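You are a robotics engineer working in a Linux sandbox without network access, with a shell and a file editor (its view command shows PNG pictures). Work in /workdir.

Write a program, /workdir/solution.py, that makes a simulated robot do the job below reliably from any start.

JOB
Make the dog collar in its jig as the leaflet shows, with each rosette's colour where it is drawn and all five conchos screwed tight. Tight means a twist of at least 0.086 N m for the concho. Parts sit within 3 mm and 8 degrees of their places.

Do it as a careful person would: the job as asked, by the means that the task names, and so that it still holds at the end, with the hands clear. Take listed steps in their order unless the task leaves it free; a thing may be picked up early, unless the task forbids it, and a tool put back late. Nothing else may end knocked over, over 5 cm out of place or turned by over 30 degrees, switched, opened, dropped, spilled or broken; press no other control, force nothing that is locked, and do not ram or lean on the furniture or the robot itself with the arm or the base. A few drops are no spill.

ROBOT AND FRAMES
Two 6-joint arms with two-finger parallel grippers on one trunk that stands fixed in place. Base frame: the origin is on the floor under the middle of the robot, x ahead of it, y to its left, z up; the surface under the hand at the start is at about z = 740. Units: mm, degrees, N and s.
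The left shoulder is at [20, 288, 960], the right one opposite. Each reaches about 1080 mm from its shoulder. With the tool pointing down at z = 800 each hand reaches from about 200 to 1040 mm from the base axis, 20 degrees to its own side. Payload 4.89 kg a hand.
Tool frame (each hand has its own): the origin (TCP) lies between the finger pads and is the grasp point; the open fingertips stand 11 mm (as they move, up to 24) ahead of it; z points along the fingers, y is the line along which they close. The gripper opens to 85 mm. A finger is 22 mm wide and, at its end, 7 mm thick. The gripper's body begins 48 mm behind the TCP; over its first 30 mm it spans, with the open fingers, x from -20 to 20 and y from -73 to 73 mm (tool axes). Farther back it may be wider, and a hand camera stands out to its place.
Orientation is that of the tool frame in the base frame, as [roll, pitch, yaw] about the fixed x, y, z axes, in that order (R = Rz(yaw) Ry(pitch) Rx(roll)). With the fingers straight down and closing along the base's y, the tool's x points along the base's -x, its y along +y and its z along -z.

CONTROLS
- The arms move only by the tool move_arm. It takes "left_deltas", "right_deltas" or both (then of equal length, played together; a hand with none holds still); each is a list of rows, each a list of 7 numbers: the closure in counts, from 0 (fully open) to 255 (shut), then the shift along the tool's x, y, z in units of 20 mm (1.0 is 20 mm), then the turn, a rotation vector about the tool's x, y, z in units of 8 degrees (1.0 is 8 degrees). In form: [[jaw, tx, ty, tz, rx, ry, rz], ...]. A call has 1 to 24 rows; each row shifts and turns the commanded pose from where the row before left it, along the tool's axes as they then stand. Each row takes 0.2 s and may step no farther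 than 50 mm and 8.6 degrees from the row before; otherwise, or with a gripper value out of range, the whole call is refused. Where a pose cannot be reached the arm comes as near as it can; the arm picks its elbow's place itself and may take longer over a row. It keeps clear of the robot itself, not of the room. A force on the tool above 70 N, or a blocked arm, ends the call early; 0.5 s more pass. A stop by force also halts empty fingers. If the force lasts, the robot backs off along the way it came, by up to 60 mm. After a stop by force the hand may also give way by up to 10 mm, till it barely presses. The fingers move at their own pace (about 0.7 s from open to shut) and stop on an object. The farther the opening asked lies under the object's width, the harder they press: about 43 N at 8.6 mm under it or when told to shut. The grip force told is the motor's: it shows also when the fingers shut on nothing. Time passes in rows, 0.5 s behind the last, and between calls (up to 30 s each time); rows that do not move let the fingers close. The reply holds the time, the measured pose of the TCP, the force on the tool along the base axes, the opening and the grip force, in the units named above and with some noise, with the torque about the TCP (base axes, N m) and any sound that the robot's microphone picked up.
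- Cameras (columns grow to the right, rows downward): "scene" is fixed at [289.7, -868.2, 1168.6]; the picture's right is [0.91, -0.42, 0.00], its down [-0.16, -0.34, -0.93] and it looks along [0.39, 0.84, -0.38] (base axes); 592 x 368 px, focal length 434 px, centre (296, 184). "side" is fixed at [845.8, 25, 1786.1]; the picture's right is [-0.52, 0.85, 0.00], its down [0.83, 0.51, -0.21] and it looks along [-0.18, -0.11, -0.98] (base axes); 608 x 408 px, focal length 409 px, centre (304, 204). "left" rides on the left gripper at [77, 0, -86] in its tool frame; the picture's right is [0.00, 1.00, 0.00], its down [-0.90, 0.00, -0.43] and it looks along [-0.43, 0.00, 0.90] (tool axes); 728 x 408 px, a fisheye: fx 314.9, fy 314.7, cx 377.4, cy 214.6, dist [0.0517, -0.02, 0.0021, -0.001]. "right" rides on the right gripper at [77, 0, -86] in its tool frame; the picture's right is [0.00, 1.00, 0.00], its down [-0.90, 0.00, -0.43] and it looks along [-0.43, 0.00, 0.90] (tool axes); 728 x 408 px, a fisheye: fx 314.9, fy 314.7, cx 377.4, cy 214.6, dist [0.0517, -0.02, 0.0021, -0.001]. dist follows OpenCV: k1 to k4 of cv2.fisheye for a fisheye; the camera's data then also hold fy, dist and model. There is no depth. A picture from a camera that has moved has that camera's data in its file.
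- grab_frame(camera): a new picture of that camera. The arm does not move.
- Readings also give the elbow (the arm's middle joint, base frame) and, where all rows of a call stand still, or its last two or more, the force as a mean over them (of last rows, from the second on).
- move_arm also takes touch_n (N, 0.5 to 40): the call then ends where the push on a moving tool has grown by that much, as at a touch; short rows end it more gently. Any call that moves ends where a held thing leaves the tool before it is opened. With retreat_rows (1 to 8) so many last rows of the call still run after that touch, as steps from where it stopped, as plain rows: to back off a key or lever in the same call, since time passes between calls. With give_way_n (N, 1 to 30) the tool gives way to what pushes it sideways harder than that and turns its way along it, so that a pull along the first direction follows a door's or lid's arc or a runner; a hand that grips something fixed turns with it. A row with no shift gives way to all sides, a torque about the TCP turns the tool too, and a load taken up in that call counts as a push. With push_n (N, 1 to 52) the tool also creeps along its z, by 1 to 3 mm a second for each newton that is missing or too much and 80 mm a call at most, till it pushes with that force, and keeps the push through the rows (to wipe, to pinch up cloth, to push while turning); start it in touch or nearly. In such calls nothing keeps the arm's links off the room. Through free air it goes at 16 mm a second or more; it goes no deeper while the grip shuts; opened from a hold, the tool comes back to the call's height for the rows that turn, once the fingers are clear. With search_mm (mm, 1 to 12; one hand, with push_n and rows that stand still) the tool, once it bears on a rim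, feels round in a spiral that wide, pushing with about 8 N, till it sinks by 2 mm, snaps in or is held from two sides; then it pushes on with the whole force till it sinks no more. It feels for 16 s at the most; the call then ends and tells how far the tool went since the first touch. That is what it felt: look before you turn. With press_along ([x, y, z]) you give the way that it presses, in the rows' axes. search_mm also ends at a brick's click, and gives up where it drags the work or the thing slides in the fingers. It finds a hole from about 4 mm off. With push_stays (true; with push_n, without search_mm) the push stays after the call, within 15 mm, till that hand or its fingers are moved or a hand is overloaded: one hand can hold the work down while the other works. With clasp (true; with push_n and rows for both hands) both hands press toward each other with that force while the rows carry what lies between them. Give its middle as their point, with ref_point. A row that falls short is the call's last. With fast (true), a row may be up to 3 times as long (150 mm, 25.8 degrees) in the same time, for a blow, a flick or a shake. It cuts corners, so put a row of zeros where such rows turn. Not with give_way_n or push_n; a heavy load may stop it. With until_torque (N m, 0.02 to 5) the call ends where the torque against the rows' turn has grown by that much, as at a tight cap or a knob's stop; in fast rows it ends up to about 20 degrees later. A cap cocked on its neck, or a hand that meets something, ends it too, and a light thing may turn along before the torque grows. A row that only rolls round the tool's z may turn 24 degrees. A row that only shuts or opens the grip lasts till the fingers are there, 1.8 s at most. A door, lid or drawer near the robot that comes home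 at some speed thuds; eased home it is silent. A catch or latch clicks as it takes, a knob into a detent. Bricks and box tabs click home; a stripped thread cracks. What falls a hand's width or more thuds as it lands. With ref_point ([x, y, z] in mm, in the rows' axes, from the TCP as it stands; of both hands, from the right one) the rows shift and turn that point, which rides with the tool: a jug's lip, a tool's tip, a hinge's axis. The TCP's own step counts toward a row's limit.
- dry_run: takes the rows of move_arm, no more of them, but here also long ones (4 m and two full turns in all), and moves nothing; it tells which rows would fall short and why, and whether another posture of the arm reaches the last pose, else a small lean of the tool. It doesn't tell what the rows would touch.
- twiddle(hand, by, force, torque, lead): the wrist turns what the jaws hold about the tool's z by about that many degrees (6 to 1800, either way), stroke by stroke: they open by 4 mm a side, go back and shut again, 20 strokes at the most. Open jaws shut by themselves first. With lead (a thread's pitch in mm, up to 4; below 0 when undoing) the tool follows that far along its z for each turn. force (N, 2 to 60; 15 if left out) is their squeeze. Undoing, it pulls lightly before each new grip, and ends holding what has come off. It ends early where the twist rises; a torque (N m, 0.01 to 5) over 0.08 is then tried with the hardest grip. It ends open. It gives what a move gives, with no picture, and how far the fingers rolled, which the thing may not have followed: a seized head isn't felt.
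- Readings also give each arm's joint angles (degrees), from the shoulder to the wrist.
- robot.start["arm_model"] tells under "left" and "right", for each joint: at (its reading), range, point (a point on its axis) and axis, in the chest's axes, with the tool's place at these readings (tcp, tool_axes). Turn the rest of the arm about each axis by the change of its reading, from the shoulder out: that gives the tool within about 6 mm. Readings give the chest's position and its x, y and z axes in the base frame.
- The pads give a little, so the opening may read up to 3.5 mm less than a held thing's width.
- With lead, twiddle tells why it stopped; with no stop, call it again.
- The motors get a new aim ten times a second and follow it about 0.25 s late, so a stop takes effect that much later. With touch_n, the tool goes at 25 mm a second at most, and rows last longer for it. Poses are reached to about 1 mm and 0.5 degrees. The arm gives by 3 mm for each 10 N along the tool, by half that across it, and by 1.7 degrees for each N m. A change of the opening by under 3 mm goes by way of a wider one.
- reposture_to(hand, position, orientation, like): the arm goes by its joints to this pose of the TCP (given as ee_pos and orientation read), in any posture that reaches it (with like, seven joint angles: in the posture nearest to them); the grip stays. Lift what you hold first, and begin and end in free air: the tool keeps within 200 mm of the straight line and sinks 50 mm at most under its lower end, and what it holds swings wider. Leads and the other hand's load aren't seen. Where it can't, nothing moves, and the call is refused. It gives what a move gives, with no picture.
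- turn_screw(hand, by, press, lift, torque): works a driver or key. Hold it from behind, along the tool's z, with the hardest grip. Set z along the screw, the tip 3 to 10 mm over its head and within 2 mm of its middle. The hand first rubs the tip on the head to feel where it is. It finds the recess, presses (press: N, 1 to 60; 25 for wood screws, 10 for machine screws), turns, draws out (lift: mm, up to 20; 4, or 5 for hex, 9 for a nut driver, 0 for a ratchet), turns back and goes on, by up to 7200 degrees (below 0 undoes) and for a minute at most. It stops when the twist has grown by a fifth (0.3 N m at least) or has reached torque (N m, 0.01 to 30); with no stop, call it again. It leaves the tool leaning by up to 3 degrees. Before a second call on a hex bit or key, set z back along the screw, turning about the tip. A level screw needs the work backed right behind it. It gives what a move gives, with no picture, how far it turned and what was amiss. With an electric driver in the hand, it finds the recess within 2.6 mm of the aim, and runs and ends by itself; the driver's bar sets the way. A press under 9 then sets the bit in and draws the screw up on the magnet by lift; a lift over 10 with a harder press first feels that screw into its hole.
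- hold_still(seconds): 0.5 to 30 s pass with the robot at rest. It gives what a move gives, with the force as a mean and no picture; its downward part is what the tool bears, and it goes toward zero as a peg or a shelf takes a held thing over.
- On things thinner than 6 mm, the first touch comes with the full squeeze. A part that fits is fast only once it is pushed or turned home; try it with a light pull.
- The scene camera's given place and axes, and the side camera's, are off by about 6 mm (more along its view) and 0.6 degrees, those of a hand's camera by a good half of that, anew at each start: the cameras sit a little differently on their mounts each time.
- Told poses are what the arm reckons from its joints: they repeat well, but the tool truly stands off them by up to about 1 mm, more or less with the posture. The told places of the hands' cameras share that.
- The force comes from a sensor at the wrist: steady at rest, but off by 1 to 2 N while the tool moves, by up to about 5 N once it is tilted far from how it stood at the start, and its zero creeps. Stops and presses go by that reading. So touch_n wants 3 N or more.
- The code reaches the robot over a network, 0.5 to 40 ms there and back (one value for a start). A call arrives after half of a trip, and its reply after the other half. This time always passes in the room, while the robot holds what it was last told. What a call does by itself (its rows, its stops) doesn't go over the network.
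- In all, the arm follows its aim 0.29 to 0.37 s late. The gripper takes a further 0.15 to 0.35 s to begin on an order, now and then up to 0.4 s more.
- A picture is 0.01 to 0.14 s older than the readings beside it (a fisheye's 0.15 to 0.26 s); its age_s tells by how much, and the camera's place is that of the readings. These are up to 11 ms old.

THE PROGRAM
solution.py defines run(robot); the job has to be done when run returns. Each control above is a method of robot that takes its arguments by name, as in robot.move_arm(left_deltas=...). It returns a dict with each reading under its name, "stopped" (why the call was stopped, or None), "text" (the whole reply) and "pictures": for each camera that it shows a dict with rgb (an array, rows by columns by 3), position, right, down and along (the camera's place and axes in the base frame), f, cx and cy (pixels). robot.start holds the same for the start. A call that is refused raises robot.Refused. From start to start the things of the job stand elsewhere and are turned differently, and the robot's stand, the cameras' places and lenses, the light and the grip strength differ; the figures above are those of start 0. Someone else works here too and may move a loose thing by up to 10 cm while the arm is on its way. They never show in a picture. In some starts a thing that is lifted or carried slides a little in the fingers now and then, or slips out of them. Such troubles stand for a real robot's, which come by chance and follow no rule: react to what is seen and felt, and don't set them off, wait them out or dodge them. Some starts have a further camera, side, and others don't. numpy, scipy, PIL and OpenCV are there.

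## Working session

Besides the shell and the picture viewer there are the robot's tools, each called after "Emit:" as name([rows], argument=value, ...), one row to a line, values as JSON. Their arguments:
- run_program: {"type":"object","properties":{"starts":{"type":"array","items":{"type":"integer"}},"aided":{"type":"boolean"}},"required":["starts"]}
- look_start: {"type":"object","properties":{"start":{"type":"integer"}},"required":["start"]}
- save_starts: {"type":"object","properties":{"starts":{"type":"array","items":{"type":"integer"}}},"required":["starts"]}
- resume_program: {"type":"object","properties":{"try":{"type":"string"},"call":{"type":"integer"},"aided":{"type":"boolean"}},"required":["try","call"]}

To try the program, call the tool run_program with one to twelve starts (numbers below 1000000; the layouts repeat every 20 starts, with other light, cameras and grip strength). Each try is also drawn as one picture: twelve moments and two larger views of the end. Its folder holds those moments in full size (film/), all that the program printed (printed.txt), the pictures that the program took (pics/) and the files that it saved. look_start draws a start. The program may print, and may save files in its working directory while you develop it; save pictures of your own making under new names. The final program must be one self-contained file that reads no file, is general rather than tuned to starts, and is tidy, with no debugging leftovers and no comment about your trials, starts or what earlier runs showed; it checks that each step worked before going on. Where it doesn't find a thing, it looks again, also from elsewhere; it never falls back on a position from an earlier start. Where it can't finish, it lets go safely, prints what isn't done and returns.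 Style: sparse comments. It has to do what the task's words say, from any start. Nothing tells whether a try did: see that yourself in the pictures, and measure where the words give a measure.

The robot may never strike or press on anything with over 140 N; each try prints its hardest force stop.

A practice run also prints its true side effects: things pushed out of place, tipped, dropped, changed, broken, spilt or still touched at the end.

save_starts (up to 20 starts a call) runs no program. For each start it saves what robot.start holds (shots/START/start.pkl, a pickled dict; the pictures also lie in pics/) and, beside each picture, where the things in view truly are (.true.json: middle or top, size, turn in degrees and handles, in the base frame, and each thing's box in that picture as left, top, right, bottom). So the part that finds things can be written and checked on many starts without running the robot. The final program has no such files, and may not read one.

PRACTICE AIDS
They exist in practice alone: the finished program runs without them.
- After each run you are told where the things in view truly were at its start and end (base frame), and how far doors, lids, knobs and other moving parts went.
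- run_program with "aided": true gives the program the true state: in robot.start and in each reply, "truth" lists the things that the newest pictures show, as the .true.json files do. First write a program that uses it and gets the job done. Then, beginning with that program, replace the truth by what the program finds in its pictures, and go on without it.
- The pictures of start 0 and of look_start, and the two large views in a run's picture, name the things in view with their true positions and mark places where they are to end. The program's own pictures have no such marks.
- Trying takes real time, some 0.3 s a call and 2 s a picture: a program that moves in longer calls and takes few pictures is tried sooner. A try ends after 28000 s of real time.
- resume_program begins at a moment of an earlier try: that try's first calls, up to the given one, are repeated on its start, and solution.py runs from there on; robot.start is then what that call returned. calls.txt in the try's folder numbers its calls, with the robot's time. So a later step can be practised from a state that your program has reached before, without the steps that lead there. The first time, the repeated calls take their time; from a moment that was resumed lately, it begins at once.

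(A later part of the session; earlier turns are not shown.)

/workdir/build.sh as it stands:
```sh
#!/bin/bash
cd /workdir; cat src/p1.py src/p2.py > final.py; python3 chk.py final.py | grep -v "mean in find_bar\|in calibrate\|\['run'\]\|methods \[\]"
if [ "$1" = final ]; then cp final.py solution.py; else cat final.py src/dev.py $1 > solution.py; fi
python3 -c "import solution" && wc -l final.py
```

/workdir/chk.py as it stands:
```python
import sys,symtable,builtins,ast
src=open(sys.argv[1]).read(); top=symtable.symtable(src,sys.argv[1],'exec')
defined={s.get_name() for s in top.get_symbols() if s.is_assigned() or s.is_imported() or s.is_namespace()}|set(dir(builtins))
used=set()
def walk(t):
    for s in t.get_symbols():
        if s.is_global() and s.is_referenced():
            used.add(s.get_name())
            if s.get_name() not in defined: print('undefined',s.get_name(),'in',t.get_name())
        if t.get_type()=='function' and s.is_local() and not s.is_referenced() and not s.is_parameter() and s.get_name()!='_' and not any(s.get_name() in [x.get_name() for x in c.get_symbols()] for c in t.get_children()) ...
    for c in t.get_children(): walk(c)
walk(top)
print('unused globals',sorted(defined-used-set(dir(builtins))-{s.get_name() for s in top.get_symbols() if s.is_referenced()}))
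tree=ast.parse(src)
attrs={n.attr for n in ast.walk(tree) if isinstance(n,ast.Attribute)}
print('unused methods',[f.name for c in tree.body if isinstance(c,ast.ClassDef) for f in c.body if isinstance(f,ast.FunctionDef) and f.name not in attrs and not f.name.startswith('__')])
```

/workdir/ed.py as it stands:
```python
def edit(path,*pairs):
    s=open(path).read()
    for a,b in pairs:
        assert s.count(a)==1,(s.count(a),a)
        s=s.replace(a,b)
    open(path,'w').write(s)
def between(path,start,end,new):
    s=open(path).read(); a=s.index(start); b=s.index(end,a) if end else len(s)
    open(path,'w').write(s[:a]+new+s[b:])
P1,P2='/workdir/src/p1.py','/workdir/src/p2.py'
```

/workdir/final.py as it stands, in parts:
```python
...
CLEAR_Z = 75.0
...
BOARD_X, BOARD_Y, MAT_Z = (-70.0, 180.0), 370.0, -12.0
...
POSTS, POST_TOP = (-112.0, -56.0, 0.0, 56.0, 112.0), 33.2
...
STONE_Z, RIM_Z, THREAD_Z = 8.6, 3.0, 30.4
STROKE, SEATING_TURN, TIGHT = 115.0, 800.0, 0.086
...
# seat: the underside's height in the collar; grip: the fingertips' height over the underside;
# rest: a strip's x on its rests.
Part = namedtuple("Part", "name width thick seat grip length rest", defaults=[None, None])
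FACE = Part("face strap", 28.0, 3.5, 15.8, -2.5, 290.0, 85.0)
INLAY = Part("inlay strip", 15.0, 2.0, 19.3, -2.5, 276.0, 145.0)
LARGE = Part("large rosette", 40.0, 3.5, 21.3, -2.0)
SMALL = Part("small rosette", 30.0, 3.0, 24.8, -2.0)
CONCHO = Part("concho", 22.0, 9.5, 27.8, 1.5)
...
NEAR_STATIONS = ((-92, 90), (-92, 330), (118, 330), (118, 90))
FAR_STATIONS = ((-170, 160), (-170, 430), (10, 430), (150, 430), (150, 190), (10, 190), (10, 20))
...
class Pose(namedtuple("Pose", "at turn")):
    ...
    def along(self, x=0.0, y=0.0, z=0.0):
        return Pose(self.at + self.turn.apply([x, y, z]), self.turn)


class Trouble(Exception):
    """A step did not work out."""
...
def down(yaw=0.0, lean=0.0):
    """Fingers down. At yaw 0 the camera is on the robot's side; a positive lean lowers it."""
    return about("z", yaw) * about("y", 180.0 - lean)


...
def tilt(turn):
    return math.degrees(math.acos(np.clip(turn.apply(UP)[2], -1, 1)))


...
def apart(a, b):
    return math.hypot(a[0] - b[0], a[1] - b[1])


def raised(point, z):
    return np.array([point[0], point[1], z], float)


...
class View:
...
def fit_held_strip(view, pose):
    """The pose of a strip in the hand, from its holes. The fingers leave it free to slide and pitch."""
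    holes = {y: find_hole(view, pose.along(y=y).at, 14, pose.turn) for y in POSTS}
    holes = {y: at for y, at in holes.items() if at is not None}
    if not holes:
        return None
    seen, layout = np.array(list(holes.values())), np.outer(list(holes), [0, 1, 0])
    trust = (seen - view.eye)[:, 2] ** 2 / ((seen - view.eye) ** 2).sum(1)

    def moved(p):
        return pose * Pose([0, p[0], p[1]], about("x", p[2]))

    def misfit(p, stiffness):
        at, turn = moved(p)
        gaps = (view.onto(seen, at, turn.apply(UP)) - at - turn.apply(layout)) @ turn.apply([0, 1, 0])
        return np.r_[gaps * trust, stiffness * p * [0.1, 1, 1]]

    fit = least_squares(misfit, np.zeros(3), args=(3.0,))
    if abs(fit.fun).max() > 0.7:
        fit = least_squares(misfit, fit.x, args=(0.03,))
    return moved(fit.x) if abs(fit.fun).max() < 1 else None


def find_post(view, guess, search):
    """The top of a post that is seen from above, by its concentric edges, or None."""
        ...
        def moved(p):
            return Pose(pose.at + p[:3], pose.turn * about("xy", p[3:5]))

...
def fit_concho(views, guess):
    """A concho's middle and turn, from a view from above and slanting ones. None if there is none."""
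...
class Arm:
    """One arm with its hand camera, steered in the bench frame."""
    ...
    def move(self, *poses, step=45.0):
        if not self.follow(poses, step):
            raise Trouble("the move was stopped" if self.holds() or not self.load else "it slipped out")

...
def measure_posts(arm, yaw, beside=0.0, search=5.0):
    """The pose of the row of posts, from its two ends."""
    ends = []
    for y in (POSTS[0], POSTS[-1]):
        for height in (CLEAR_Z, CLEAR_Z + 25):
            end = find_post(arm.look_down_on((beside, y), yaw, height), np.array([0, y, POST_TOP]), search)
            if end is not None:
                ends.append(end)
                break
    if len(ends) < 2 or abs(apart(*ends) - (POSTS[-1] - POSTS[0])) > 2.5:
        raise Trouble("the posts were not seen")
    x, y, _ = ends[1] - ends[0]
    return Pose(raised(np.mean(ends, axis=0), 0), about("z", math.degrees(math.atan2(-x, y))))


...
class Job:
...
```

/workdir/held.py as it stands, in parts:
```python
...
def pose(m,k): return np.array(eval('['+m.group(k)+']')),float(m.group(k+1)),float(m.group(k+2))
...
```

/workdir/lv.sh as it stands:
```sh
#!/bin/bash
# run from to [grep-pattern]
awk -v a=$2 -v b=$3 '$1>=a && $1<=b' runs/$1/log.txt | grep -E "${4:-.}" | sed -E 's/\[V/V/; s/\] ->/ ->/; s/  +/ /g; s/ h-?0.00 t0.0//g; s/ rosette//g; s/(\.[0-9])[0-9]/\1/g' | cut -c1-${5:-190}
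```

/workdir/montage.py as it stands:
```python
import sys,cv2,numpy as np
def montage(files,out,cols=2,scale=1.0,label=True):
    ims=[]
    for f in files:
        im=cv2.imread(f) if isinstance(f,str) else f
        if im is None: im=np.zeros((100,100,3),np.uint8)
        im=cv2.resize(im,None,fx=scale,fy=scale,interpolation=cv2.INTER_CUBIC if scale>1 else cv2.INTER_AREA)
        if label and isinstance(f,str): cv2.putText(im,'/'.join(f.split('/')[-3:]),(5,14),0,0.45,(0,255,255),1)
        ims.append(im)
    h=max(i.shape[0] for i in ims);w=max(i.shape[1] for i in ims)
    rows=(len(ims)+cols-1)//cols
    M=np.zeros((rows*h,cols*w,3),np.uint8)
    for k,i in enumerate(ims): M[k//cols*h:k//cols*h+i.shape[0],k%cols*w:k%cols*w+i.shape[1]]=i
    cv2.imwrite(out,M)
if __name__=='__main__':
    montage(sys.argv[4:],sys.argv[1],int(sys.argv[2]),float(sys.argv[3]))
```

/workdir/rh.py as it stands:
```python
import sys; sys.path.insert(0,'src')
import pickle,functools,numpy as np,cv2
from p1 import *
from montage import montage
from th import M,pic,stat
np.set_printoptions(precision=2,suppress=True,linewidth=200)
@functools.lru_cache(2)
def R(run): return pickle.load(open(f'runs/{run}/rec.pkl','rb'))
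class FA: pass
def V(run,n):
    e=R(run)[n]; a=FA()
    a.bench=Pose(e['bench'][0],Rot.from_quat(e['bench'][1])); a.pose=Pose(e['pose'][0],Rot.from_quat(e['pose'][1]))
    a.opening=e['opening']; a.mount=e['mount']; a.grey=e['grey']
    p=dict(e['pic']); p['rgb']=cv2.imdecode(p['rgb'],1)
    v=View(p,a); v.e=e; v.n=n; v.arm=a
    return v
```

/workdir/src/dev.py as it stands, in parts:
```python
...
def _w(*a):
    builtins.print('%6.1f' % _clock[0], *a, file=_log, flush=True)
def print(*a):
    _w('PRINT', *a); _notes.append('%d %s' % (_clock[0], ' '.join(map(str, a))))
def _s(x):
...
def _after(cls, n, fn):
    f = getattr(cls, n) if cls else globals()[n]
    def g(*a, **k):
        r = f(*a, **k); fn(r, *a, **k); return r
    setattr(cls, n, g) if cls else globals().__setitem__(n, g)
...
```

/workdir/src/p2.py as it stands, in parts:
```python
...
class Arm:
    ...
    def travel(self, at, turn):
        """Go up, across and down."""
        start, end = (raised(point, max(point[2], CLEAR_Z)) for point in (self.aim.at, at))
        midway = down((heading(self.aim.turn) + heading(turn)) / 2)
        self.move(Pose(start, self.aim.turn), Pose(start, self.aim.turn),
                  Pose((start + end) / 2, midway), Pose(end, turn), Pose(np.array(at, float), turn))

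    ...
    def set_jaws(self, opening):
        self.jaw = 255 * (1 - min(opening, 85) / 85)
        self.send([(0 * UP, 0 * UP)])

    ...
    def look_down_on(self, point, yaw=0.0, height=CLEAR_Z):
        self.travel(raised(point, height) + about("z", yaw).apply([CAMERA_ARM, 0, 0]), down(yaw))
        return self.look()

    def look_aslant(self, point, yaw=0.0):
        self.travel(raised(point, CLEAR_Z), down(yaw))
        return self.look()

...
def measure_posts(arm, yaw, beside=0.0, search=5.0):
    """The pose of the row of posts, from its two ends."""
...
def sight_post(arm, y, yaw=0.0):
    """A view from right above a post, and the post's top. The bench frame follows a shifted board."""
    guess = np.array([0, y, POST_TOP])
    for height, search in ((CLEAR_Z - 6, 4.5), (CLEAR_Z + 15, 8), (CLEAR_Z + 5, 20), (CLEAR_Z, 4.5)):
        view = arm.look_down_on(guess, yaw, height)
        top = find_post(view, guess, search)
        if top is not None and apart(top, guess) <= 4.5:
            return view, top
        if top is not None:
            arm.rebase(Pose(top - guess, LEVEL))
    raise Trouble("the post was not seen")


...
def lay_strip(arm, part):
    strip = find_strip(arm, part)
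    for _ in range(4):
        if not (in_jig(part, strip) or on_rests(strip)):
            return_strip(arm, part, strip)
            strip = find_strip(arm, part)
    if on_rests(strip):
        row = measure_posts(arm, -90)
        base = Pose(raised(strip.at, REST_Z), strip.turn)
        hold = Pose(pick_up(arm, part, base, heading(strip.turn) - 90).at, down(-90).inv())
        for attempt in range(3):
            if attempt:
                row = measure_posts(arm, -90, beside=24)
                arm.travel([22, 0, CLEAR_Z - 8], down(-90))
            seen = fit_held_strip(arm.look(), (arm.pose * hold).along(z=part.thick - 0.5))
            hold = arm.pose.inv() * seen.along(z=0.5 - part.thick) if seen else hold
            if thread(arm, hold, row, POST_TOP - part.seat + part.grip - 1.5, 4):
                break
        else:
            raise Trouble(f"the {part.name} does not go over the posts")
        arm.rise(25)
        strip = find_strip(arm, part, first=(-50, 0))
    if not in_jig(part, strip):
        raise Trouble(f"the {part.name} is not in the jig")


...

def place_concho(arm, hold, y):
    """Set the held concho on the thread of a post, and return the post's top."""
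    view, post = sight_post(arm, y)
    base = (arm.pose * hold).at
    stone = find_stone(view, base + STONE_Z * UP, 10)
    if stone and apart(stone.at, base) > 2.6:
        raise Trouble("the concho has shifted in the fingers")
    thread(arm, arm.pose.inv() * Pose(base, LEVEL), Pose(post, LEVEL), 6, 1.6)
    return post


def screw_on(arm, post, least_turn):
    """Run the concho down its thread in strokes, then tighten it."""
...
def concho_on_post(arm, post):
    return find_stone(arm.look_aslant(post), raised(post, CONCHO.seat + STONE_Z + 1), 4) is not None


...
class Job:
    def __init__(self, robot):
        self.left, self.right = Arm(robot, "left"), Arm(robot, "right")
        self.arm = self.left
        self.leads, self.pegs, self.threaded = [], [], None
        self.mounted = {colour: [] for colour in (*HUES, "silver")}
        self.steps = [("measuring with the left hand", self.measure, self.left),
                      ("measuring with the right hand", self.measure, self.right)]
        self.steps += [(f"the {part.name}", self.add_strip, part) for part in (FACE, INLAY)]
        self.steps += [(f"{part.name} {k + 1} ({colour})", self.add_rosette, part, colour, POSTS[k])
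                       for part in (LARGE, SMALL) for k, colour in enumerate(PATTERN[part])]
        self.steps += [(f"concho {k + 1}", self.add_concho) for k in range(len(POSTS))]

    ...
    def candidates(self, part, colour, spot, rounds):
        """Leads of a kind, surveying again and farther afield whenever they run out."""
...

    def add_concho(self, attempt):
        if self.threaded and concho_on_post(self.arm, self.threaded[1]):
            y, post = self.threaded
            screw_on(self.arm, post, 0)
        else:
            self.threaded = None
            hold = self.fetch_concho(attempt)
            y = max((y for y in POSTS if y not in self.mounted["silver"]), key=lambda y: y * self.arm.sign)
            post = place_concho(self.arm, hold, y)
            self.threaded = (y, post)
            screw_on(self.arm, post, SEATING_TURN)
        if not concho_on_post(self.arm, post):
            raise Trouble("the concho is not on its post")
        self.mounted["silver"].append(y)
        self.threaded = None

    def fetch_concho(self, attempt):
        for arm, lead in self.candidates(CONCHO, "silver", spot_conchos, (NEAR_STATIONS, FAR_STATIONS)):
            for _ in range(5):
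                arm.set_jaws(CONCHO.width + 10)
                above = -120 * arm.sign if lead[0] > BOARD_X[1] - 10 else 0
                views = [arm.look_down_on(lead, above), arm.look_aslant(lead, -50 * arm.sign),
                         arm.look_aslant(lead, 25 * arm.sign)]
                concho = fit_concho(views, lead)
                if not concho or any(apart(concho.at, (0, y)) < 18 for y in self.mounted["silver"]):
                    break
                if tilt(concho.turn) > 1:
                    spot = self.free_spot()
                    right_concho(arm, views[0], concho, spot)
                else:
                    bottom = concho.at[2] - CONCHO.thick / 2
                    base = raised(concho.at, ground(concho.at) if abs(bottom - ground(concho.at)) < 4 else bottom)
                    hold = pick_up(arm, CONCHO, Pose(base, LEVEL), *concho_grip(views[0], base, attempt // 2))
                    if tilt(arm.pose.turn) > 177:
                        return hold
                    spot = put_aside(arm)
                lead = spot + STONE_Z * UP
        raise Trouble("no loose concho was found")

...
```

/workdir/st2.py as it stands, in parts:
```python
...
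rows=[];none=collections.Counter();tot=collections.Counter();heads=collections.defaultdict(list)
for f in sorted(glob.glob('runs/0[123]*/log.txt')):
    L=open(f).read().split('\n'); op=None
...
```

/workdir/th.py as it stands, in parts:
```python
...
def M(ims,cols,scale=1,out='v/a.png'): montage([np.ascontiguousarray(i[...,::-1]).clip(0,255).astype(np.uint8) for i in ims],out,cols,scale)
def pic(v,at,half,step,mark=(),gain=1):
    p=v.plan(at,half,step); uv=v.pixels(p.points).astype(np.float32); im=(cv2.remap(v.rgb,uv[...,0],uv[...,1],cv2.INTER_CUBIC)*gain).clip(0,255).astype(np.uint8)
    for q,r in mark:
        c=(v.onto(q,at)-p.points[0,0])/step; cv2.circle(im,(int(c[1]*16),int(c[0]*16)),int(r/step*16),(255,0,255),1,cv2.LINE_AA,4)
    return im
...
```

View /workdir/v/a.png

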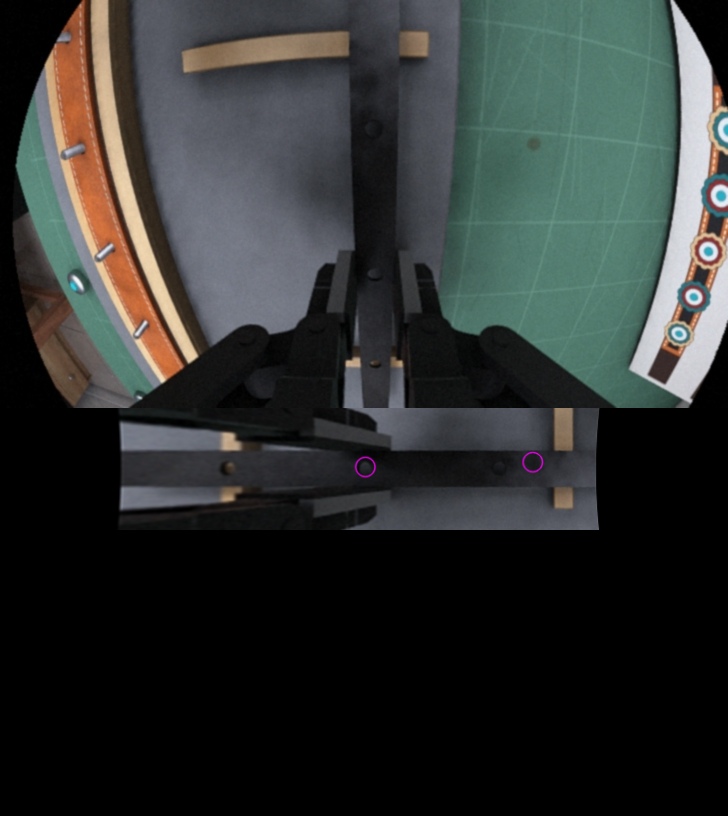

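```bash
cd /workdir; python3 - <<'EOF'
from ed import *
edit(P1,
('''# rest: a strip's x on its rests.
Part = namedtuple("Part", "name width thick seat grip length rest", defaults=[None, None])
FACE = Part("face strap", 28.0, 3.5, 15.8, -2.5, 290.0, 85.0)
INLAY = Part("inlay strip", 15.0, 2.0, 19.3, -2.5, 276.0, 145.0)
''','''# rest: a strip's x on its rests; backdrop: an x where its holes stand out against what is below.
Part = namedtuple("Part", "name width thick seat grip length rest backdrop", defaults=[None] * 3)
FACE = Part("face strap", 28.0, 3.5, 15.8, -2.5, 290.0, 85.0, 45.0)
INLAY = Part("inlay strip", 15.0, 2.0, 19.3, -2.5, 276.0, 145.0, 22.0)
'''),
('''    holes = {y: at for y, at in holes.items() if at is not None}
''','''    holes = {y: at for y, at in holes.items() if at is not None and abs(at[0] - pose.along(y=y).at[0]) < 2}
'''),
('''    return moved(fit.x) if abs(fit.fun).max() < 1 else None
''','''    return moved(fit.x) if abs(fit.fun).max() < 1 and abs(fit.x[1]) < 4 else None
'''))
edit(P2,
('''                row = measure_posts(arm, -90, beside=24)
                arm.travel([22, 0, CLEAR_Z - 8], down(-90))
''','''                row = measure_posts(arm, -90, beside=24)
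            arm.travel([part.backdrop, 0, CLEAR_Z - 8], down(-90))
'''),
('''    for height, search in ((CLEAR_Z - 6, 4.5), (CLEAR_Z + 15, 8), (CLEAR_Z + 5, 20), (CLEAR_Z, 4.5)):
        view = arm.look_down_on(guess, yaw, height)
        top = find_post(view, guess, search)
        if top is not None and apart(top, guess) <= 4.5:
''','''    for height, search in ((CLEAR_Z - 6, 4.5), (CLEAR_Z + 5, 8), (CLEAR_Z + 15, 20), (CLEAR_Z, 4.5)):
        view = arm.look_down_on(guess, yaw, height)
        top = find_post(view, guess, search)
        if top is not None and apart(top, guess) <= 2:
'''),
('''def place_concho(arm, hold, y):
''','''def sight_concho(arm, lead):
    """A view from above a lead, and the pose of the concho there or None."""
    arm.set_jaws(CONCHO.width + 10)
    views = [arm.look_down_on(lead, -120 * arm.sign if lead[0] > BOARD_X[1] - 10 else 0),
             arm.look_aslant(lead, -50 * arm.sign), arm.look_aslant(lead, 25 * arm.sign)]
    return views[0], fit_concho(views, lead)


def caps_post(concho, y):
    return apart(concho.at, (0, y)) < 4 and concho.at[2] > CONCHO.seat + 2


def place_concho(arm, hold, y):
'''),
('''        self.leads, self.pegs, self.threaded = [], [], None
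''','''        self.leads, self.pegs = [], []
'''))
between(P2,'''    def add_concho(self, attempt):''','''                if tilt(concho.turn) > 1:''','''    def add_concho(self, attempt):
        """Screw on one more concho: one that already sits on a post, or else a loose one."""
        posts = sorted(set(POSTS) - set(self.mounted["silver"]))
        for y in posts if attempt else ():
            _, concho = sight_concho(self.arm, np.array([0, y, CONCHO.seat + STONE_Z]))
            if concho and caps_post(concho, y):
                post, least_turn = raised(concho.at, POST_TOP), 0
                break
        else:
            hold = self.fetch_concho(attempt)
            y = posts[-1] if self.arm is self.left else posts[0]
            post, least_turn = place_concho(self.arm, hold, y), SEATING_TURN
        screw_on(self.arm, post, least_turn)
        if not concho_on_post(self.arm, post):
            raise Trouble("the concho is not on its post")
        self.mounted["silver"].append(y)

    def fetch_concho(self, attempt):
        for arm, lead in self.candidates(CONCHO, "silver", spot_conchos, (NEAR_STATIONS, FAR_STATIONS)):
            for _ in range(5):
                view, concho = sight_concho(arm, lead)
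                if (not concho or any(caps_post(concho, y) for y in POSTS)
                        or any(apart(concho.at, (0, y)) < 18 for y in self.mounted["silver"])):
                    break
''')
EOF
cat ed.py; sed -i 's/right_concho(arm, views\[0\], concho, spot)/right_concho(arm, view, concho, spot)/; s/\*concho_grip(views\[0\], base, attempt/*concho_grip(view, base, attempt/' src/p2.py; sed -n '/def add_concho/,/def free_spot/p' src/p2.py; ./lv.sh 031_start315 0 45 "." 170 | head -20; cat f_ros.py
```

```text
def edit(path,*pairs):
    s=open(path).read()
    for a,b in pairs:
        assert s.count(a)==1,(s.count(a),a)
        s=s.replace(a,b)
    open(path,'w').write(s)
def between(path,start,end,new):
    s=open(path).read(); a=s.index(start); b=s.index(end,a) if end else len(s)
    open(path,'w').write(s[:a]+new+s[b:])
P1,P2='/workdir/src/p1.py','/workdir/src/p2.py'
    def add_concho(self, attempt):
        """Screw on one more concho: one that already sits on a post, or else a loose one."""
        posts = sorted(set(POSTS) - set(self.mounted["silver"]))
        for y in posts if attempt else ():
            _, concho = sight_concho(self.arm, np.array([0, y, CONCHO.seat + STONE_Z]))
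            if concho and caps_post(concho, y):
                post, least_turn = raised(concho.at, POST_TOP), 0
                break
        else:
            hold = self.fetch_concho(attempt)
            y = posts[-1] if self.arm is self.left else posts[0]
            post, least_turn = place_concho(self.arm, hold, y), SEATING_TURN
        screw_on(self.arm, post, least_turn)
        if not concho_on_post(self.arm, post):
            raise Trouble("the concho is not on its post")
        self.mounted["silver"].append(y)

    def fetch_concho(self, attempt):
        for arm, lead in self.candidates(CONCHO, "silver", spot_conchos, (NEAR_STATIONS, FAR_STATIONS)):
            for _ in range(5):
                view, concho = sight_concho(arm, lead)
                if (not concho or any(caps_post(concho, y) for y in POSTS)
                        or any(apart(concho.at, (0, y)) < 18 for y in self.mounted["silver"])):
                    break
                if tilt(concho.turn) > 1:
                    spot = self.free_spot()
                    right_concho(arm, view, concho, spot)
                else:
                    bottom = concho.at[2] - CONCHO.thick / 2
                    base = raised(concho.at, ground(concho.at) if abs(bottom - ground(concho.at)) < 4 else bottom)
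                    hold = pick_up(arm, CONCHO, Pose(base, LEVEL), *concho_grip(view, base, attempt // 2))
                    if tilt(arm.pose.turn) > 177:
                        return hold
                    spot = put_aside(arm)
                lead = spot + STONE_Z * UP
        raise Trouble("no loose concho was found")

    def free_spot(self):
 0.0 > measure [. left 0]
 9.0 find_bar V0 [ 0. 60. 16.] 170 . 36 400 0.0 -> P([-46.0, 112.0, 16.0])
 13.0 find_bar V1 [-46. 112. 16.] 70 . 36 400 0.0 -> P([-44.0, 106.0, 16.0])
 13.0 find_post_row V1 P([-44.0, 106.0, 16.0]) -> [-45.5 109.5 33.2]
 16.6 find_post V2 [ 0. -112. 33.2] 12 -> [ 0.5 -112.1 33.2]
 20.2 find_post V3 [ 0. 112. 33.2] 12 -> None
 22.9 find_post V4 [ 0. 112. 33.2] 12 -> None
 22.9 PRINT measuring with the left hand: the posts were not seen
 24.7 > measure [. left 1]
 28.1 find_bar V5 [ 0. 60. 16.] 170 . 36 400 0.0 -> P([-46.0, 110.0, 16.0])
 32.3 find_bar V6 [-46. 110. 16.] 70 . 36 400 0.0 -> P([-46.0, 104.0, 16.0])
 32.3 find_post_row V6 P([-46.0, 104.0, 16.0]) -> [-45.5 109. 33.2]
 36.0 find_post V7 [ 0. -112. 33.2] 12 -> [ 0.7 -111.6 33.2]
 39.5 find_post V8 [ 0. 112. 33.2] 12 -> [ 0.7 112.3 33.2]
 39.5 measure_posts [left 0 -> P([0.7, 0.3, 0.0])


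def _faults(spy):
    import random
    rng = random.Random(int(abs(spy.start['left_ee_pos'][0]) * 10) + SEED)
    left = dict(DROPS); armed = [False]
    send = Arm.send
    def faulty(self, steps, **options):
        part = self.load
        long = sum(np.linalg.norm(s[0]) for s in steps) > 30
        if part and not options and long and left.get(part.name, 0) and _stepno[0] not in _hit and rng.random() < (0.5 if part.length else 0.45):
            left[part.name] -= 1; _hit.add(_stepno[0])
            moving = [k for k, s in enumerate(steps) if np.linalg.norm(s[0]) > 1]
            k = rng.choice(moving)
            rows = [[self.jaw if i < k - 1 else 255 * (1 - (part.width + 8) / 85), *map(float, np.r_[s / 20, t / 8])] for i, (s, t) in enumerate(steps[:k + 3])]
            self.robot.move_arm(**{self.side + '_deltas': rows[-24:]})
            self.jaw = rows[-1][0]
            send(self, [(0 * UP, 0 * UP)]); self.resync()
            _w('FAULT drop', part.name, _s(self.pose))
            return False
        return send(self, steps, **options)
    Arm.send = faulty
    work = Job.work
    def every(self):
        todo = self.steps[:LAST]
        for k, step in enumerate(todo):
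            _stepno[0] = k; self.steps = [step]; work(self)
            if self.steps:
                print('FAILED', step[0])
                if k < 4: break
                if step[2:]: self.mounted[step[3]].append(999)
    Job.work = every
_stepno = [0]; _hit = set()
SEED = 2; LAST = 19
DROPS = {'large rosette': 3, 'small rosette': 4, 'concho': 2}
```

```bash
cd /workdir; python3 - <<'EOF'
from rh import *
import p1
pk=p1.peak
def peak2(*a):
    r=pk(*a); print('  peak',r); return r
p1.peak=peak2
ims=[]
for n,y in ((2,-112),(3,112),(4,112),(7,-112),(8,112)):
    v=V('031_start315',n); g=np.array([0,y,33.2]); print(n,p1.find_post(v,g,12))
    ims.append(pic(v,g,16,0.125))
M(ims,5)
EOF
```

```text
  peak (array([   0.5, -112.1,   33.2]), 0.7770285606384277)
2 [   0.5 -112.1   33.2]
  peak (array([  1.2, 112. ,  33.2]), 0.26676103472709656)
3 None
  peak (array([  1.2, 111.8,  33.2]), 0.23265397548675537)
4 None
  peak (array([   0.7, -111.6,   33.2]), 0.6893258094787598)
7 [   0.7 -111.6   33.2]
  peak (array([  0.7, 112.3,  33.2]), 0.48722192645072937)
8 [  0.7 112.3  33.2]
```

View /workdir/v/a.png

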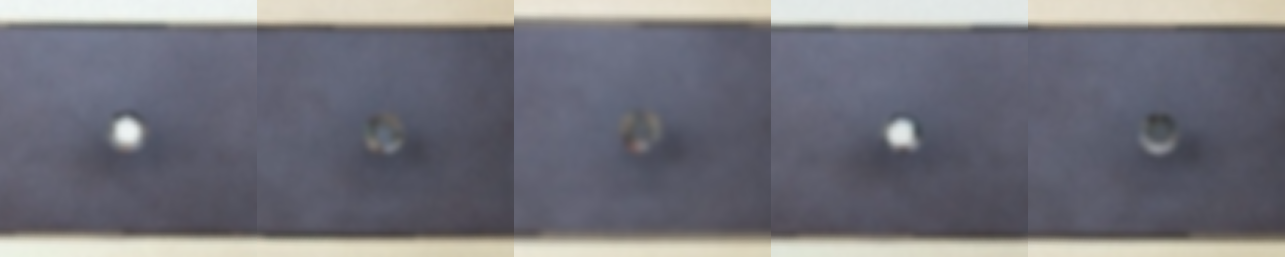

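```bash
cd /workdir; grep -c "find_post \[.*None" runs/027*/log.txt runs/031*/log.txt | tr '\n' ' ' | sed 's/runs\///g; s/\/log.txt//g; s/_start//g'; grep -h "find_post \[" runs/027*/log.txt runs/031*/log.txt | wc -l
python3 - <<'EOF'
from ed import *
edit(P2,
('''        for height in (CLEAR_Z, CLEAR_Z + 25):
            end = find_post(arm.look_down_on((beside, y), yaw, height), np.array([0, y, POST_TOP]), search)
''','''        for along, height in ((0, CLEAR_Z), (-5, CLEAR_Z + 10), (5, CLEAR_Z + 25)):
            end = find_post(arm.look_down_on((beside, y + along), yaw, height), np.array([0, y, POST_TOP]), search)
'''))
EOF
cat > f_post.py <<'EOF'


def _faults(spy):
    import random
    rng = random.Random(int(abs(spy.start['left_ee_pos'][0]) * 10))
    def work(self):
        S = self.steps
        self.steps = S[:4] + [S[4 + 2], S[4 + 3], S[4 + 4], S[9 + 2], S[9 + 3], S[9 + 4]] + S[-3:]
        self.mounted['silver'] = [-112.0, -56.0]
        _work(self)
    _work = Job.work; Job.work = work
    settle = Arm.settle; todo = [0.0, 1.6, 3.5]; rng.shuffle(todo); last = [False]
    def faulty(self, pose, angle):
        if self.load is CONCHO and todo and not last[0]:
            off = todo.pop(); a = rng.uniform(0, 6.28); last[0] = True
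            self.move(Pose(pose.at + [off * math.cos(a), off * math.sin(a), rng.uniform(0, 4)], pose.turn))
            self.set_jaws(30); _w('FAULT drop', off, _s(self.pose))
            raise Trouble('injected drop %.1f' % off)
        return settle(self, pose, angle)
    Arm.settle = faulty
    _after(None, 'screw_on', lambda r, *a: last.__setitem__(0, False))
EOF
./build.sh f_post.py
```

```text
027200:0 027201:0 027202:0 027203:0 027204:0 027205:0 027206:0 027207:0 027208:0 027209:0 027210:0 027217:0 031311:0 031312:0 031313:0 031314:0 031315:2 031316:0 031317:28 031318:0 031319:0 031320:0 031321:0 031322:0 866
unused local profiles in fit_strip
unused local widened in find_post_row
1285 final.py
```

Emit:
run_program(starts=[316,312,321,317], aided=true)

```text
start 316: the program ran to its end; ended at 1360 s after 978 calls; force stops 0; side effects: none; picture: runs/032_start316/film.png
truly, at the start (base frame, mm): face strap middle [670.0, 5.0, 764.0], turned -90.0 degrees; inlay strip middle [730.0, 5.0, 763.0], turned -90.0 degrees; large rosette middle [700.0, 335.0, 763.0], turned -90.0 degrees; large rosette middle [625.0, -255.0, 763.0], turned -90.0 degrees; large rosette middle [555.0, 335.0, 763.0], turned -90.0 degrees; large rosette middle [625.0, -325.0, 763.0], turned -90.0 degrees; large rosette middle [625.0, 265.0, 763.0], turned -90.0 degrees; small rosette middle [555.0, -255.0, 762.0], turned -90.0 degrees; small rosette middle [555.0, 265.0, 762.0], turned -90.0 degrees; small rosette middle [700.0, -325.0, 762.0], turned -90.0 degrees; small rosette middle [625.0, 335.0, 762.0], turned -90.0 degrees; small rosette middle [555.0, -325.0, 762.0], turned -90.0 degrees; concho middle [530.0, 432.0, 745.0], turned -24.0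 degrees; concho middle [809.0, 230.0, 745.0], turned 2.0 degrees; concho middle [794.0, 169.0, 745.0], turned -173.0 degrees; concho middle [484.0, -50.0, 745.0], turned -86.0 degrees
truly, at the end (base frame, mm): face strap middle [585.0, 4.0, 770.0], turned -90.0 degrees; inlay strip middle [585.0, 4.0, 772.0], turned -90.0 degrees; large rosette middle [700.0, 335.0, 763.0], turned -90.0 degrees; large rosette middle [625.0, -255.0, 763.0], turned -90.0 degrees; large rosette middle [585.0, 4.0, 775.0], turned -91.0 degrees; large rosette middle [585.0, 60.0, 775.0], turned -88.0 degrees; large rosette middle [585.0, 116.0, 775.0], turned -89.0 degrees; small rosette middle [555.0, -255.0, 762.0], turned -90.0 degrees; small rosette middle [585.0, 4.0, 778.0], turned -94.0 degrees; small rosette middle [700.0, -325.0, 762.0], turned -90.0 degrees; small rosette middle [585.0, 60.0, 778.0], turned -91.0 degrees; small rosette middle [585.0, 116.0, 778.0], turned -89.0 degrees; concho middle [561.0, 93.0, 773.0], turned 87.0 degrees; concho middle [644.0, 114.0, 757.0], turned 112.0 degrees; concho middle [585.0, 116.0, 785.0], turned 169.0 degrees; concho middle [585.0, 4.0, 785.0], turned -79.0 degrees
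559 concho 3: injected drop 3.5 | 695 search | 703 concho 3: there is no concho on the post | 900 concho 4: injected drop 1.6 | 1146 concho 5: injected drop 0.0 | 1360 The collar is made.

start 312: the program ran to its end; ended at 1418 s after 1014 calls; force stops 0; side effects: none; picture: runs/032_start312/film.png
truly, at the start (base frame, mm): face strap middle [570.0, 155.0, 764.0], turned -90.0 degrees; inlay strip middle [630.0, 155.0, 763.0], turned -90.0 degrees; large rosette middle [600.0, 485.0, 763.0], turned -90.0 degrees; large rosette middle [525.0, -105.0, 763.0], turned -90.0 degrees; large rosette middle [455.0, 485.0, 763.0], turned -90.0 degrees; large rosette middle [525.0, -175.0, 763.0], turned -90.0 degrees; large rosette middle [525.0, 415.0, 763.0], turned -90.0 degrees; small rosette middle [455.0, -105.0, 762.0], turned -90.0 degrees; small rosette middle [455.0, 415.0, 762.0], turned -90.0 degrees; small rosette middle [600.0, -175.0, 762.0], turned -90.0 degrees; small rosette middle [525.0, 485.0, 762.0], turned -90.0 degrees; small rosette middle [455.0, -175.0, 762.0], turned -90.0 degrees; concho middle [689.0, 241.0, 745.0], turned -28.0 degrees; concho middle [690.0, 418.0, 745.0], turned -33.0 degrees; concho middle [430.0, 108.0, 757.0], turned -88.0 degrees; concho middle [693.0, -42.0, 745.0], turned 103.0 degrees
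truly, at the end (base frame, mm): face strap middle [485.0, 157.0, 770.0], turned -90.0 degrees; inlay strip middle [485.0, 157.0, 772.0], turned -90.0 degrees; large rosette middle [600.0, 485.0, 763.0], turned -90.0 degrees; large rosette middle [525.0, -105.0, 763.0], turned -90.0 degrees; large rosette middle [486.0, 157.0, 775.0], turned -73.0 degrees; large rosette middle [485.0, 213.0, 775.0], turned -90.0 degrees; large rosette middle [485.0, 269.0, 775.0], turned -88.0 degrees; small rosette middle [455.0, -105.0, 762.0], turned -90.0 degrees; small rosette middle [486.0, 157.0, 778.0], turned -73.0 degrees; small rosette middle [600.0, -175.0, 762.0], turned -90.0 degrees; small rosette middle [485.0, 213.0, 778.0], turned -87.0 degrees; small rosette middle [485.0, 269.0, 778.0], turned -90.0 degrees; concho middle [689.0, 241.0, 745.0], turned -28.0 degrees; concho middle [485.0, 269.0, 785.0], turned -173.0 degrees; concho middle [430.0, 108.0, 757.0], turned -88.0 degrees; concho middle [485.0, 157.0, 785.0], turned 164.0 degrees
687 concho 3: injected drop 3.5 | 1002 concho 4: injected drop 1.6 | 1331 concho 5: injected drop 0.0 | 1417 The collar is made.

start 321: the program ran to its end; ended at 1041 s after 751 calls; force stops 0; side effects: none; picture: runs/032_start321/film.png
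truly, at the start (base frame, mm): face strap middle [670.0, 105.0, 764.0], turned -90.0 degrees; inlay strip middle [730.0, 105.0, 763.0], turned -90.0 degrees; large rosette middle [700.0, 435.0, 763.0], turned -90.0 degrees; large rosette middle [625.0, -155.0, 763.0], turned -90.0 degrees; large rosette middle [555.0, 435.0, 763.0], turned -90.0 degrees; large rosette middle [625.0, -225.0, 763.0], turned -90.0 degrees; large rosette middle [625.0, 365.0, 763.0], turned -90.0 degrees; small rosette middle [555.0, -155.0, 762.0], turned -90.0 degrees; small rosette middle [555.0, 365.0, 762.0], turned -90.0 degrees; small rosette middle [700.0, -225.0, 762.0], turned -90.0 degrees; small rosette middle [625.0, 435.0, 762.0], turned -90.0 degrees; small rosette middle [555.0, -225.0, 762.0], turned -90.0 degrees; concho middle [496.0, 121.0, 745.0], turned 102.0 degrees; concho middle [797.0, 294.0, 745.0], turned 69.0 degrees; concho middle [473.0, 221.0, 745.0], turned -103.0 degrees; concho middle [494.0, -30.0, 745.0], turned -71.0 degrees
truly, at the end (base frame, mm): face strap middle [585.0, 104.0, 770.0], turned -90.0 degrees; inlay strip middle [585.0, 104.0, 772.0], turned -90.0 degrees; large rosette middle [700.0, 435.0, 763.0], turned -90.0 degrees; large rosette middle [625.0, -155.0, 763.0], turned -90.0 degrees; large rosette middle [586.0, 104.0, 775.0], turned -88.0 degrees; large rosette middle [585.0, 160.0, 775.0], turned -89.0 degrees; large rosette middle [586.0, 216.0, 775.0], turned -89.0 degrees; small rosette middle [586.0, 217.0, 778.0], turned -90.0 degrees; small rosette middle [586.0, 104.0, 778.0], turned -88.0 degrees; small rosette middle [700.0, -225.0, 762.0], turned -90.0 degrees; small rosette middle [585.0, 160.0, 778.0],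 turned -90.0 degrees; small rosette middle [555.0, -225.0, 762.0], turned -90.0 degrees; concho middle [496.0, 121.0, 745.0], turned 102.0 degrees; concho middle [585.0, 160.0, 785.0], turned 44.0 degrees; concho middle [473.0, 221.0, 745.0], turned -103.0 degrees; concho middle [585.0, 104.0, 785.0], turned -85.0 degrees
561 concho 3: injected drop 3.5 | 816 concho 4: injected drop 0.0 | 959 concho 5: injected drop 1.6 | 1040 The collar is made.

start 317: the program ran to its end; ended at 1145 s after 819 calls; force stops 0; side effects: none; picture: runs/032_start317/film.png
truly, at the start (base frame, mm): face strap middle [520.0, 55.0, 764.0], turned -90.0 degrees; inlay strip middle [580.0, 55.0, 763.0], turned -90.0 degrees; large rosette middle [550.0, 385.0, 763.0], turned -90.0 degrees; large rosette middle [475.0, -205.0, 763.0], turned -90.0 degrees; large rosette middle [405.0, 385.0, 763.0], turned -90.0 degrees; large rosette middle [475.0, -275.0, 763.0], turned -90.0 degrees; large rosette middle [475.0, 315.0, 763.0], turned -90.0 degrees; small rosette middle [405.0, -205.0, 762.0], turned -90.0 degrees; small rosette middle [405.0, 315.0, 762.0], turned -90.0 degrees; small rosette middle [550.0, -275.0, 762.0], turned -90.0 degrees; small rosette middle [475.0, 385.0, 762.0], turned -90.0 degrees; small rosette middle [405.0, -275.0, 762.0], turned -90.0 degrees; concho middle [327.0, 397.0, 745.0], turned 20.0 degrees; concho middle [637.0, 27.0, 745.0], turned -135.0 degrees; concho middle [672.0, 171.0, 745.0], turned -141.0 degrees; concho middle [589.0, -128.0, 757.0], turned -172.0 degrees
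truly, at the end (base frame, mm): face strap middle [436.0, 56.0, 770.0], turned -90.0 degrees; inlay strip middle [436.0, 56.0, 772.0], turned -90.0 degrees; large rosette middle [550.0, 385.0, 763.0], turned -90.0 degrees; large rosette middle [436.0, 113.0, 775.0], turned -89.0 degrees; large rosette middle [435.0, 57.0, 775.0], turned -93.0 degrees; large rosette middle [475.0, -274.0, 763.0], turned -90.0 degrees; large rosette middle [436.0, 168.0, 775.0], turned -88.0 degrees; small rosette middle [405.0, -204.0, 762.0], turned -90.0 degrees; small rosette middle [435.0, 57.0, 778.0], turned -93.0 degrees; small rosette middle [550.0, -275.0, 762.0], turned -90.0 degrees; small rosette middle [436.0, 113.0, 778.0], turned -92.0 degrees; small rosette middle [435.0, 169.0, 778.0], turned -92.0 degrees; concho middle [436.0, 57.0, 785.0], turned 54.0 degrees; concho middle [637.0, 27.0, 745.0], turned -135.0 degrees; concho middle [436.0, 169.0, 785.0], turned -160.0 degrees; concho middle [436.0, 113.0, 785.0], turned -151.0 degrees
558 concho 3: injected drop 0.0 | 739 concho 4: injected drop 1.6 | 844 search | 969 concho 5: injected drop 3.5 | 1077 search | 1144 The collar is made.
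```

```bash
cd /workdir; for s in 316 312 321 317; do echo $s; ./lv.sh 032_start$s 100 330 "fit_held|SEARCH|lower (False|True) 4[05]" 110 | head -5;  ./lv.sh 032_start$s 500 1500 "FAULT|PRINT|fit_concho.*-> P|right_concho|place_concho|tighten|SEARCH|put_aside" 130 | sed -E 's/V[0-9]+ V[0-9]+ V[0-9]+\] //; s/fit_concho/fc/' ; done
```

```text
316
 161.4 fit_held_strip V26 P([45.1, 0.1, 49.2] h0.1 t0.1) -> P([45.1, 0.4, 49.2] h0.1 t0.1)
 174.6 lower True 40.8 P([0.1, -0.9, 41.0] h-90.1 t0.3) 27.9
 204.9 fit_held_strip V31 P([22.2, 0.3, 47.4] h-0.1 t0.4) -> P([22.2, 0.9, 47.3] h-0.1 t0.4)
 263.3 lower False 45.3 P([0.8, -0.1, 52.7] h-16.4 t0.2) 38.5
 265.9 lower True 45.3 P([0.7, -0.1, 46.3] h-16.4 t0.1) 38.5
 543.0 fc [[224.5 223.6 -3.4] -> P([223.5, 224.8, -6.4])
 559.2 FAULT drop 3.5 P([1.8, 108.3, 63.6] h-0.0 t0.1)
 559.2 PRINT concho 3: injected drop 3.5
 585.8 fc [[ 0. 56. 36.4] -> P([-15.8, 63.3, 58.8] h-90.0 t70.0)
 598.0 fc [[ 0. 112. 36.4] -> P([3.2, 105.9, 36.7] h-65.0 t30.0)
 651.8 fc [[ 10.6 104.5 24.6] -> P([4.1, 104.3, 36.1])
 695.8 SEARCH P([10.9, 109.7, 55.8] h0.5 t0.9)
 697.5 place_concho [left P([0.4, -0.0, 25.5] h-59.8 t0.1) 112.0 -> [ 0.8 111.8 33.2]
 703.0 PRINT concho 3: there is no concho on the post
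 793.5 fc [[-101.1 -57.5 -3.4] -> P([-101.0, -54.5, -6.3])
 812.2 place_concho [right P([-0.3, 0.0, 25.3] h-14.9 t0.1) 0.0 -> [-0.6 -0.4 33.2]
 867.2 tighten [right [-0.6 -0.4 54.5] -> True
 883.8 fc [[-117.1 -222.7 -3.4] -> P([-116.8, -222.1, -6.3])
 900.2 FAULT drop 1.6 P([2.3, 57.1, 61.7] h-0.2 t0.1)
 900.2 PRINT concho 4: injected drop 1.6
 914.5 fc [[ 0. 56. 36.4] -> P([3.4, 59.9, 36.6])
 975.3 fc [[ 9.6 57.7 24.6] -> P([2.1, 58.3, 37.1] h45.0 t30.0)
1025.0 fc [[209.5 162.4 -3.4] -> P([208.9, 163.8, -6.5])
1044.1 place_concho [left P([-0.1, 0.0, 24.1] h-0.0 t0.1) 112.0 -> [ 0.1 111.6 33.2]
1104.3 tighten [left [ 0.1 111.6 54.5] -> True
1120.6 fc [[-53. 427.2 -3.4] -> P([-53.9, 426.8, -6.5])
1146.5 FAULT drop 0.0 P([-1.0, 56.3, 66.9] h-0.1 t0.0)
1146.5 PRINT concho 5: injected drop 0.0
1160.6 fc [[ 0. 56. 36.4] -> P([8.7, 47.0, 37.4] h50.0 t30.0)
1227.7 fc [[24.4 41.8 8.6] -> P([8.8, 47.0, 37.4] h50.0 t30.0)
1251.2 right_concho [left V167 P([8.8, 47.0, 37.4] h50.0 t30.0) [ 95. 190. 0.] -> None
1265.6 fc [[ 95. 190. 8.6] -> P([95.3, 189.4, 6.0])
1293.9 place_concho [left P([0.1, 0.0, 26.0] h-0.2 t0.1) 56.0 -> [ 0.1 56.1 33.2]
1350.2 tighten [left [ 0.1 56.1 54.5] -> True
1360.0 PRINT The collar is made.
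312
 164.9 fit_held_strip V26 P([45.2, 0.8, 48.4] h0.1 t0.1) -> P([45.2, 0.6, 48.4] h0.1 t0.1)
 203.3 fit_held_strip V31 P([21.7, 0.6, 46.6] h-0.1 t0.3) -> P([21.7, 0.0, 46.5] h-0.1 t0.3)
 214.3 lower True 45.1 P([0.3, 0.4, 45.6] h-90.2 t0.3) 14.8
 264.0 lower True 45.3 P([0.7, -0.2, 46.1] h15.9 t0.4) 38.5
 670.7 fc [[ 208.7 -198.1 -3.4] -> P([208.4, -197.4, -6.6])
 687.5 FAULT drop 3.5 P([2.2, -3.7, 64.1])
 687.5 PRINT concho 3: injected drop 3.5
 782.9 fc [[ 16.6 -22.7 24.6] -> P([13.2, -22.6, 27.4])
 808.5 place_concho [right P([0.7, 0.0, 24.4] h-75.1 t0.1) 0.0 -> [ 0. 0. 33.2]
 872.0 tighten [right [ 0. 0. 54.5] -> True
 985.8 fc [[204.9 264. -3.4] -> P([207.0, 263.1, -6.9])
1002.5 FAULT drop 1.6 P([0.2, 112.6, 61.2] h-0.1 t0.1)
1002.5 PRINT concho 4: injected drop 1.6
1085.3 fc [[-22.5 102.6 24.6] -> P([-20.7, 103.5, 27.1] h-155.0 t50.0)
1108.9 right_concho [left V160 P([-20.7, 103.5, 27.1] h-155.0 t50.0) [ 95. 190. 0.] -> None
1124.2 fc [[ 95. 190. 8.6] -> P([95.6, 192.1, 5.2])
1146.6 place_concho [left P([-0.6, -0.0, 25.2] h0.0 t0.2) 112.0 -> [ 0.4 113.9 33.2]
1205.3 tighten [left [ 0.4 113.9 54.5] -> True
1314.9 fc [[ 86.8 -238. 8.6] -> P([86.4, -237.4, 4.7])
1331.0 FAULT drop 0.0 P([0.7, 55.7, 61.6] h0.2 t0.1)
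1331.0 PRINT concho 5: injected drop 0.0
1345.4 fc [[ 0. 56. 36.4] -> P([-0.5, 55.4, 35.8])
1406.3 tighten [right [-0.5 55.4 54.5] -> True
1417.8 PRINT The collar is made.
321
 158.7 fit_held_strip V25 P([44.6, -0.1, 49.1] h0.0 t0.0) -> P([44.6, -0.1, 49.1] h0.0 t0.0)
 165.8 lower True 40.4 P([-0.3, 0.1, 40.8] h-90.0 t0.5) 28.0
 196.0 fit_held_strip V30 P([21.7, 0.8, 46.6] h-0.0 t0.1) -> P([21.7, 0.4, 46.5] h-0.0 t0.1)
 202.4 lower True 45.2 P([-0.8, -0.5, 46.1] h-90.0 t0.0) 14.8
 251.8 lower True 45.0 P([0.0, -0.3, 45.4] h-13.9 t0.1) 38.5
 544.4 fc [[-40.6 -22.9 8.6] -> P([-42.4, -22.8, 4.7])
 561.3 FAULT drop 3.5 P([3.0, -0.4, 61.9] h-0.0 t0.2)
 561.3 PRINT concho 3: injected drop 3.5
 648.9 fc [[36.3 7.2 8.6] -> P([23.2, -0.1, 27.4] h-5.0 t50.0)
 670.9 right_concho [left V90 P([23.2, -0.1, 27.4] h-5.0 t50.0) [ 95. 190. 0.] -> None
 685.5 fc [[ 95. 190. 8.6] -> P([95.3, 189.4, 4.9])
 705.1 place_concho [left P([-0.3, 0.0, 25.9] h-0.1 t0.2) 112.0 -> [ 0.3 112. 33.2]
 767.4 tighten [left [ 0.3 112. 54.5] -> True
 800.4 fc [[ -90.7 -135.8 -3.4] -> P([-91.0, -134.6, -6.8])
 816.9 FAULT drop 0.0 P([1.2, -0.5, 60.7] h-0.0 t0.1)
 816.9 PRINT concho 4: injected drop 0.0
 831.1 fc [[ 0. 0. 36.4] -> P([0.1, -0.6, 35.2])
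 888.2 tighten [right [ 0.2 -0.6 54.5] -> True
 942.6 fc [[212.5 189.9 -3.4] -> P([211.2, 189.5, -6.2])
 959.2 FAULT drop 1.6 P([-0.7, 54.2, 62.3] h-0.1 t0.2)
 959.2 PRINT concho 5: injected drop 1.6
 973.4 fc [[ 0. 56. 36.4] -> P([0.0, 55.4, 35.1])
1031.7 tighten [left [ 0.1 55.4 54.5] -> True
1040.5 PRINT The collar is made.
317
 159.7 fit_held_strip V25 P([45.0, 0.4, 49.4] h0.1 t0.1) -> P([45.0, 0.2, 49.3] h0.1 t0.1)
 173.2 lower True 40.9 P([0.2, -1.0, 40.9] h-90.0 t0.3) 28.0
 203.5 fit_held_strip V30 P([22.1, 1.3, 46.2] h0.0 t0.0) -> P([22.1, 1.0, 46.1] h0.0 t0.0)
 216.3 lower True 45.4 P([0.2, -0.7, 45.8] h-90.0 t0.1) 14.7
 268.4 lower True 45.3 P([0.2, -0.4, 45.7] h15.5 t0.1) 38.4
 542.3 fc [[236.7 115.6 -3.4] -> P([236.4, 115.6, -6.7])
 558.9 FAULT drop 0.0 P([-0.3, 111.8, 61.3] h0.0 t0.1)
 558.9 PRINT concho 3: injected drop 0.0
 598.0 fc [[ 0. 112. 36.4] -> P([0.0, 111.9, 35.1])
 660.5 tighten [left [ 0. 111.9 54.5] -> True
 724.6 fc [[ 154.8 -183.7 8.6] -> P([154.7, -183.3, 5.3])
 739.9 FAULT drop 1.6 P([-0.6, 1.0, 61.9] h0.1 t0.2)
 739.9 PRINT concho 4: injected drop 1.6
 754.3 fc [[ 0. 0. 36.4] -> P([-3.9, 2.1, 36.9] h150.0 t30.0)
 815.7 fc [[-1.2 9.2 24.6] -> P([-5.3, 3.0, 36.1])
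 844.7 SEARCH P([-3.4, 56.0, 54.2] h-0.1 t0.4)
 846.0 place_concho [left P([-0.1, 0.0, 25.2] h-30.1 t0.1) 56.0 -> [ 0.4 56.2 33.2]
 907.3 tighten [left [ 0.4 56.2 54.5] -> True
 923.7 fc [[-110.1 342.4 -3.4] -> P([-108.3, 341.4, -6.3])
 942.5 put_aside [left -> [90. 35. 0.]
 955.0 fc [[90. 35. 8.6] -> P([90.6, 35.6, 5.0])
 969.4 FAULT drop 3.5 P([-2.5, 2.1, 63.3] h-0.0 t0.0)
 969.4 PRINT concho 5: injected drop 3.5
1037.8 fc [[-23.1 8.5 24.6] -> P([-23.1, 9.6, 25.7])
1077.1 SEARCH P([-2.6, 0.1, 54.5] h0.1 t0.4)
1078.4 place_concho [left P([0.3, -0.0, 25.7] h-15.0 t0.1) 0.0 -> [ 0.9 1.2 33.2]
1134.7 tighten [left [ 0.9 1.2 54.5] -> True
1144.9 PRINT The collar is made.
```

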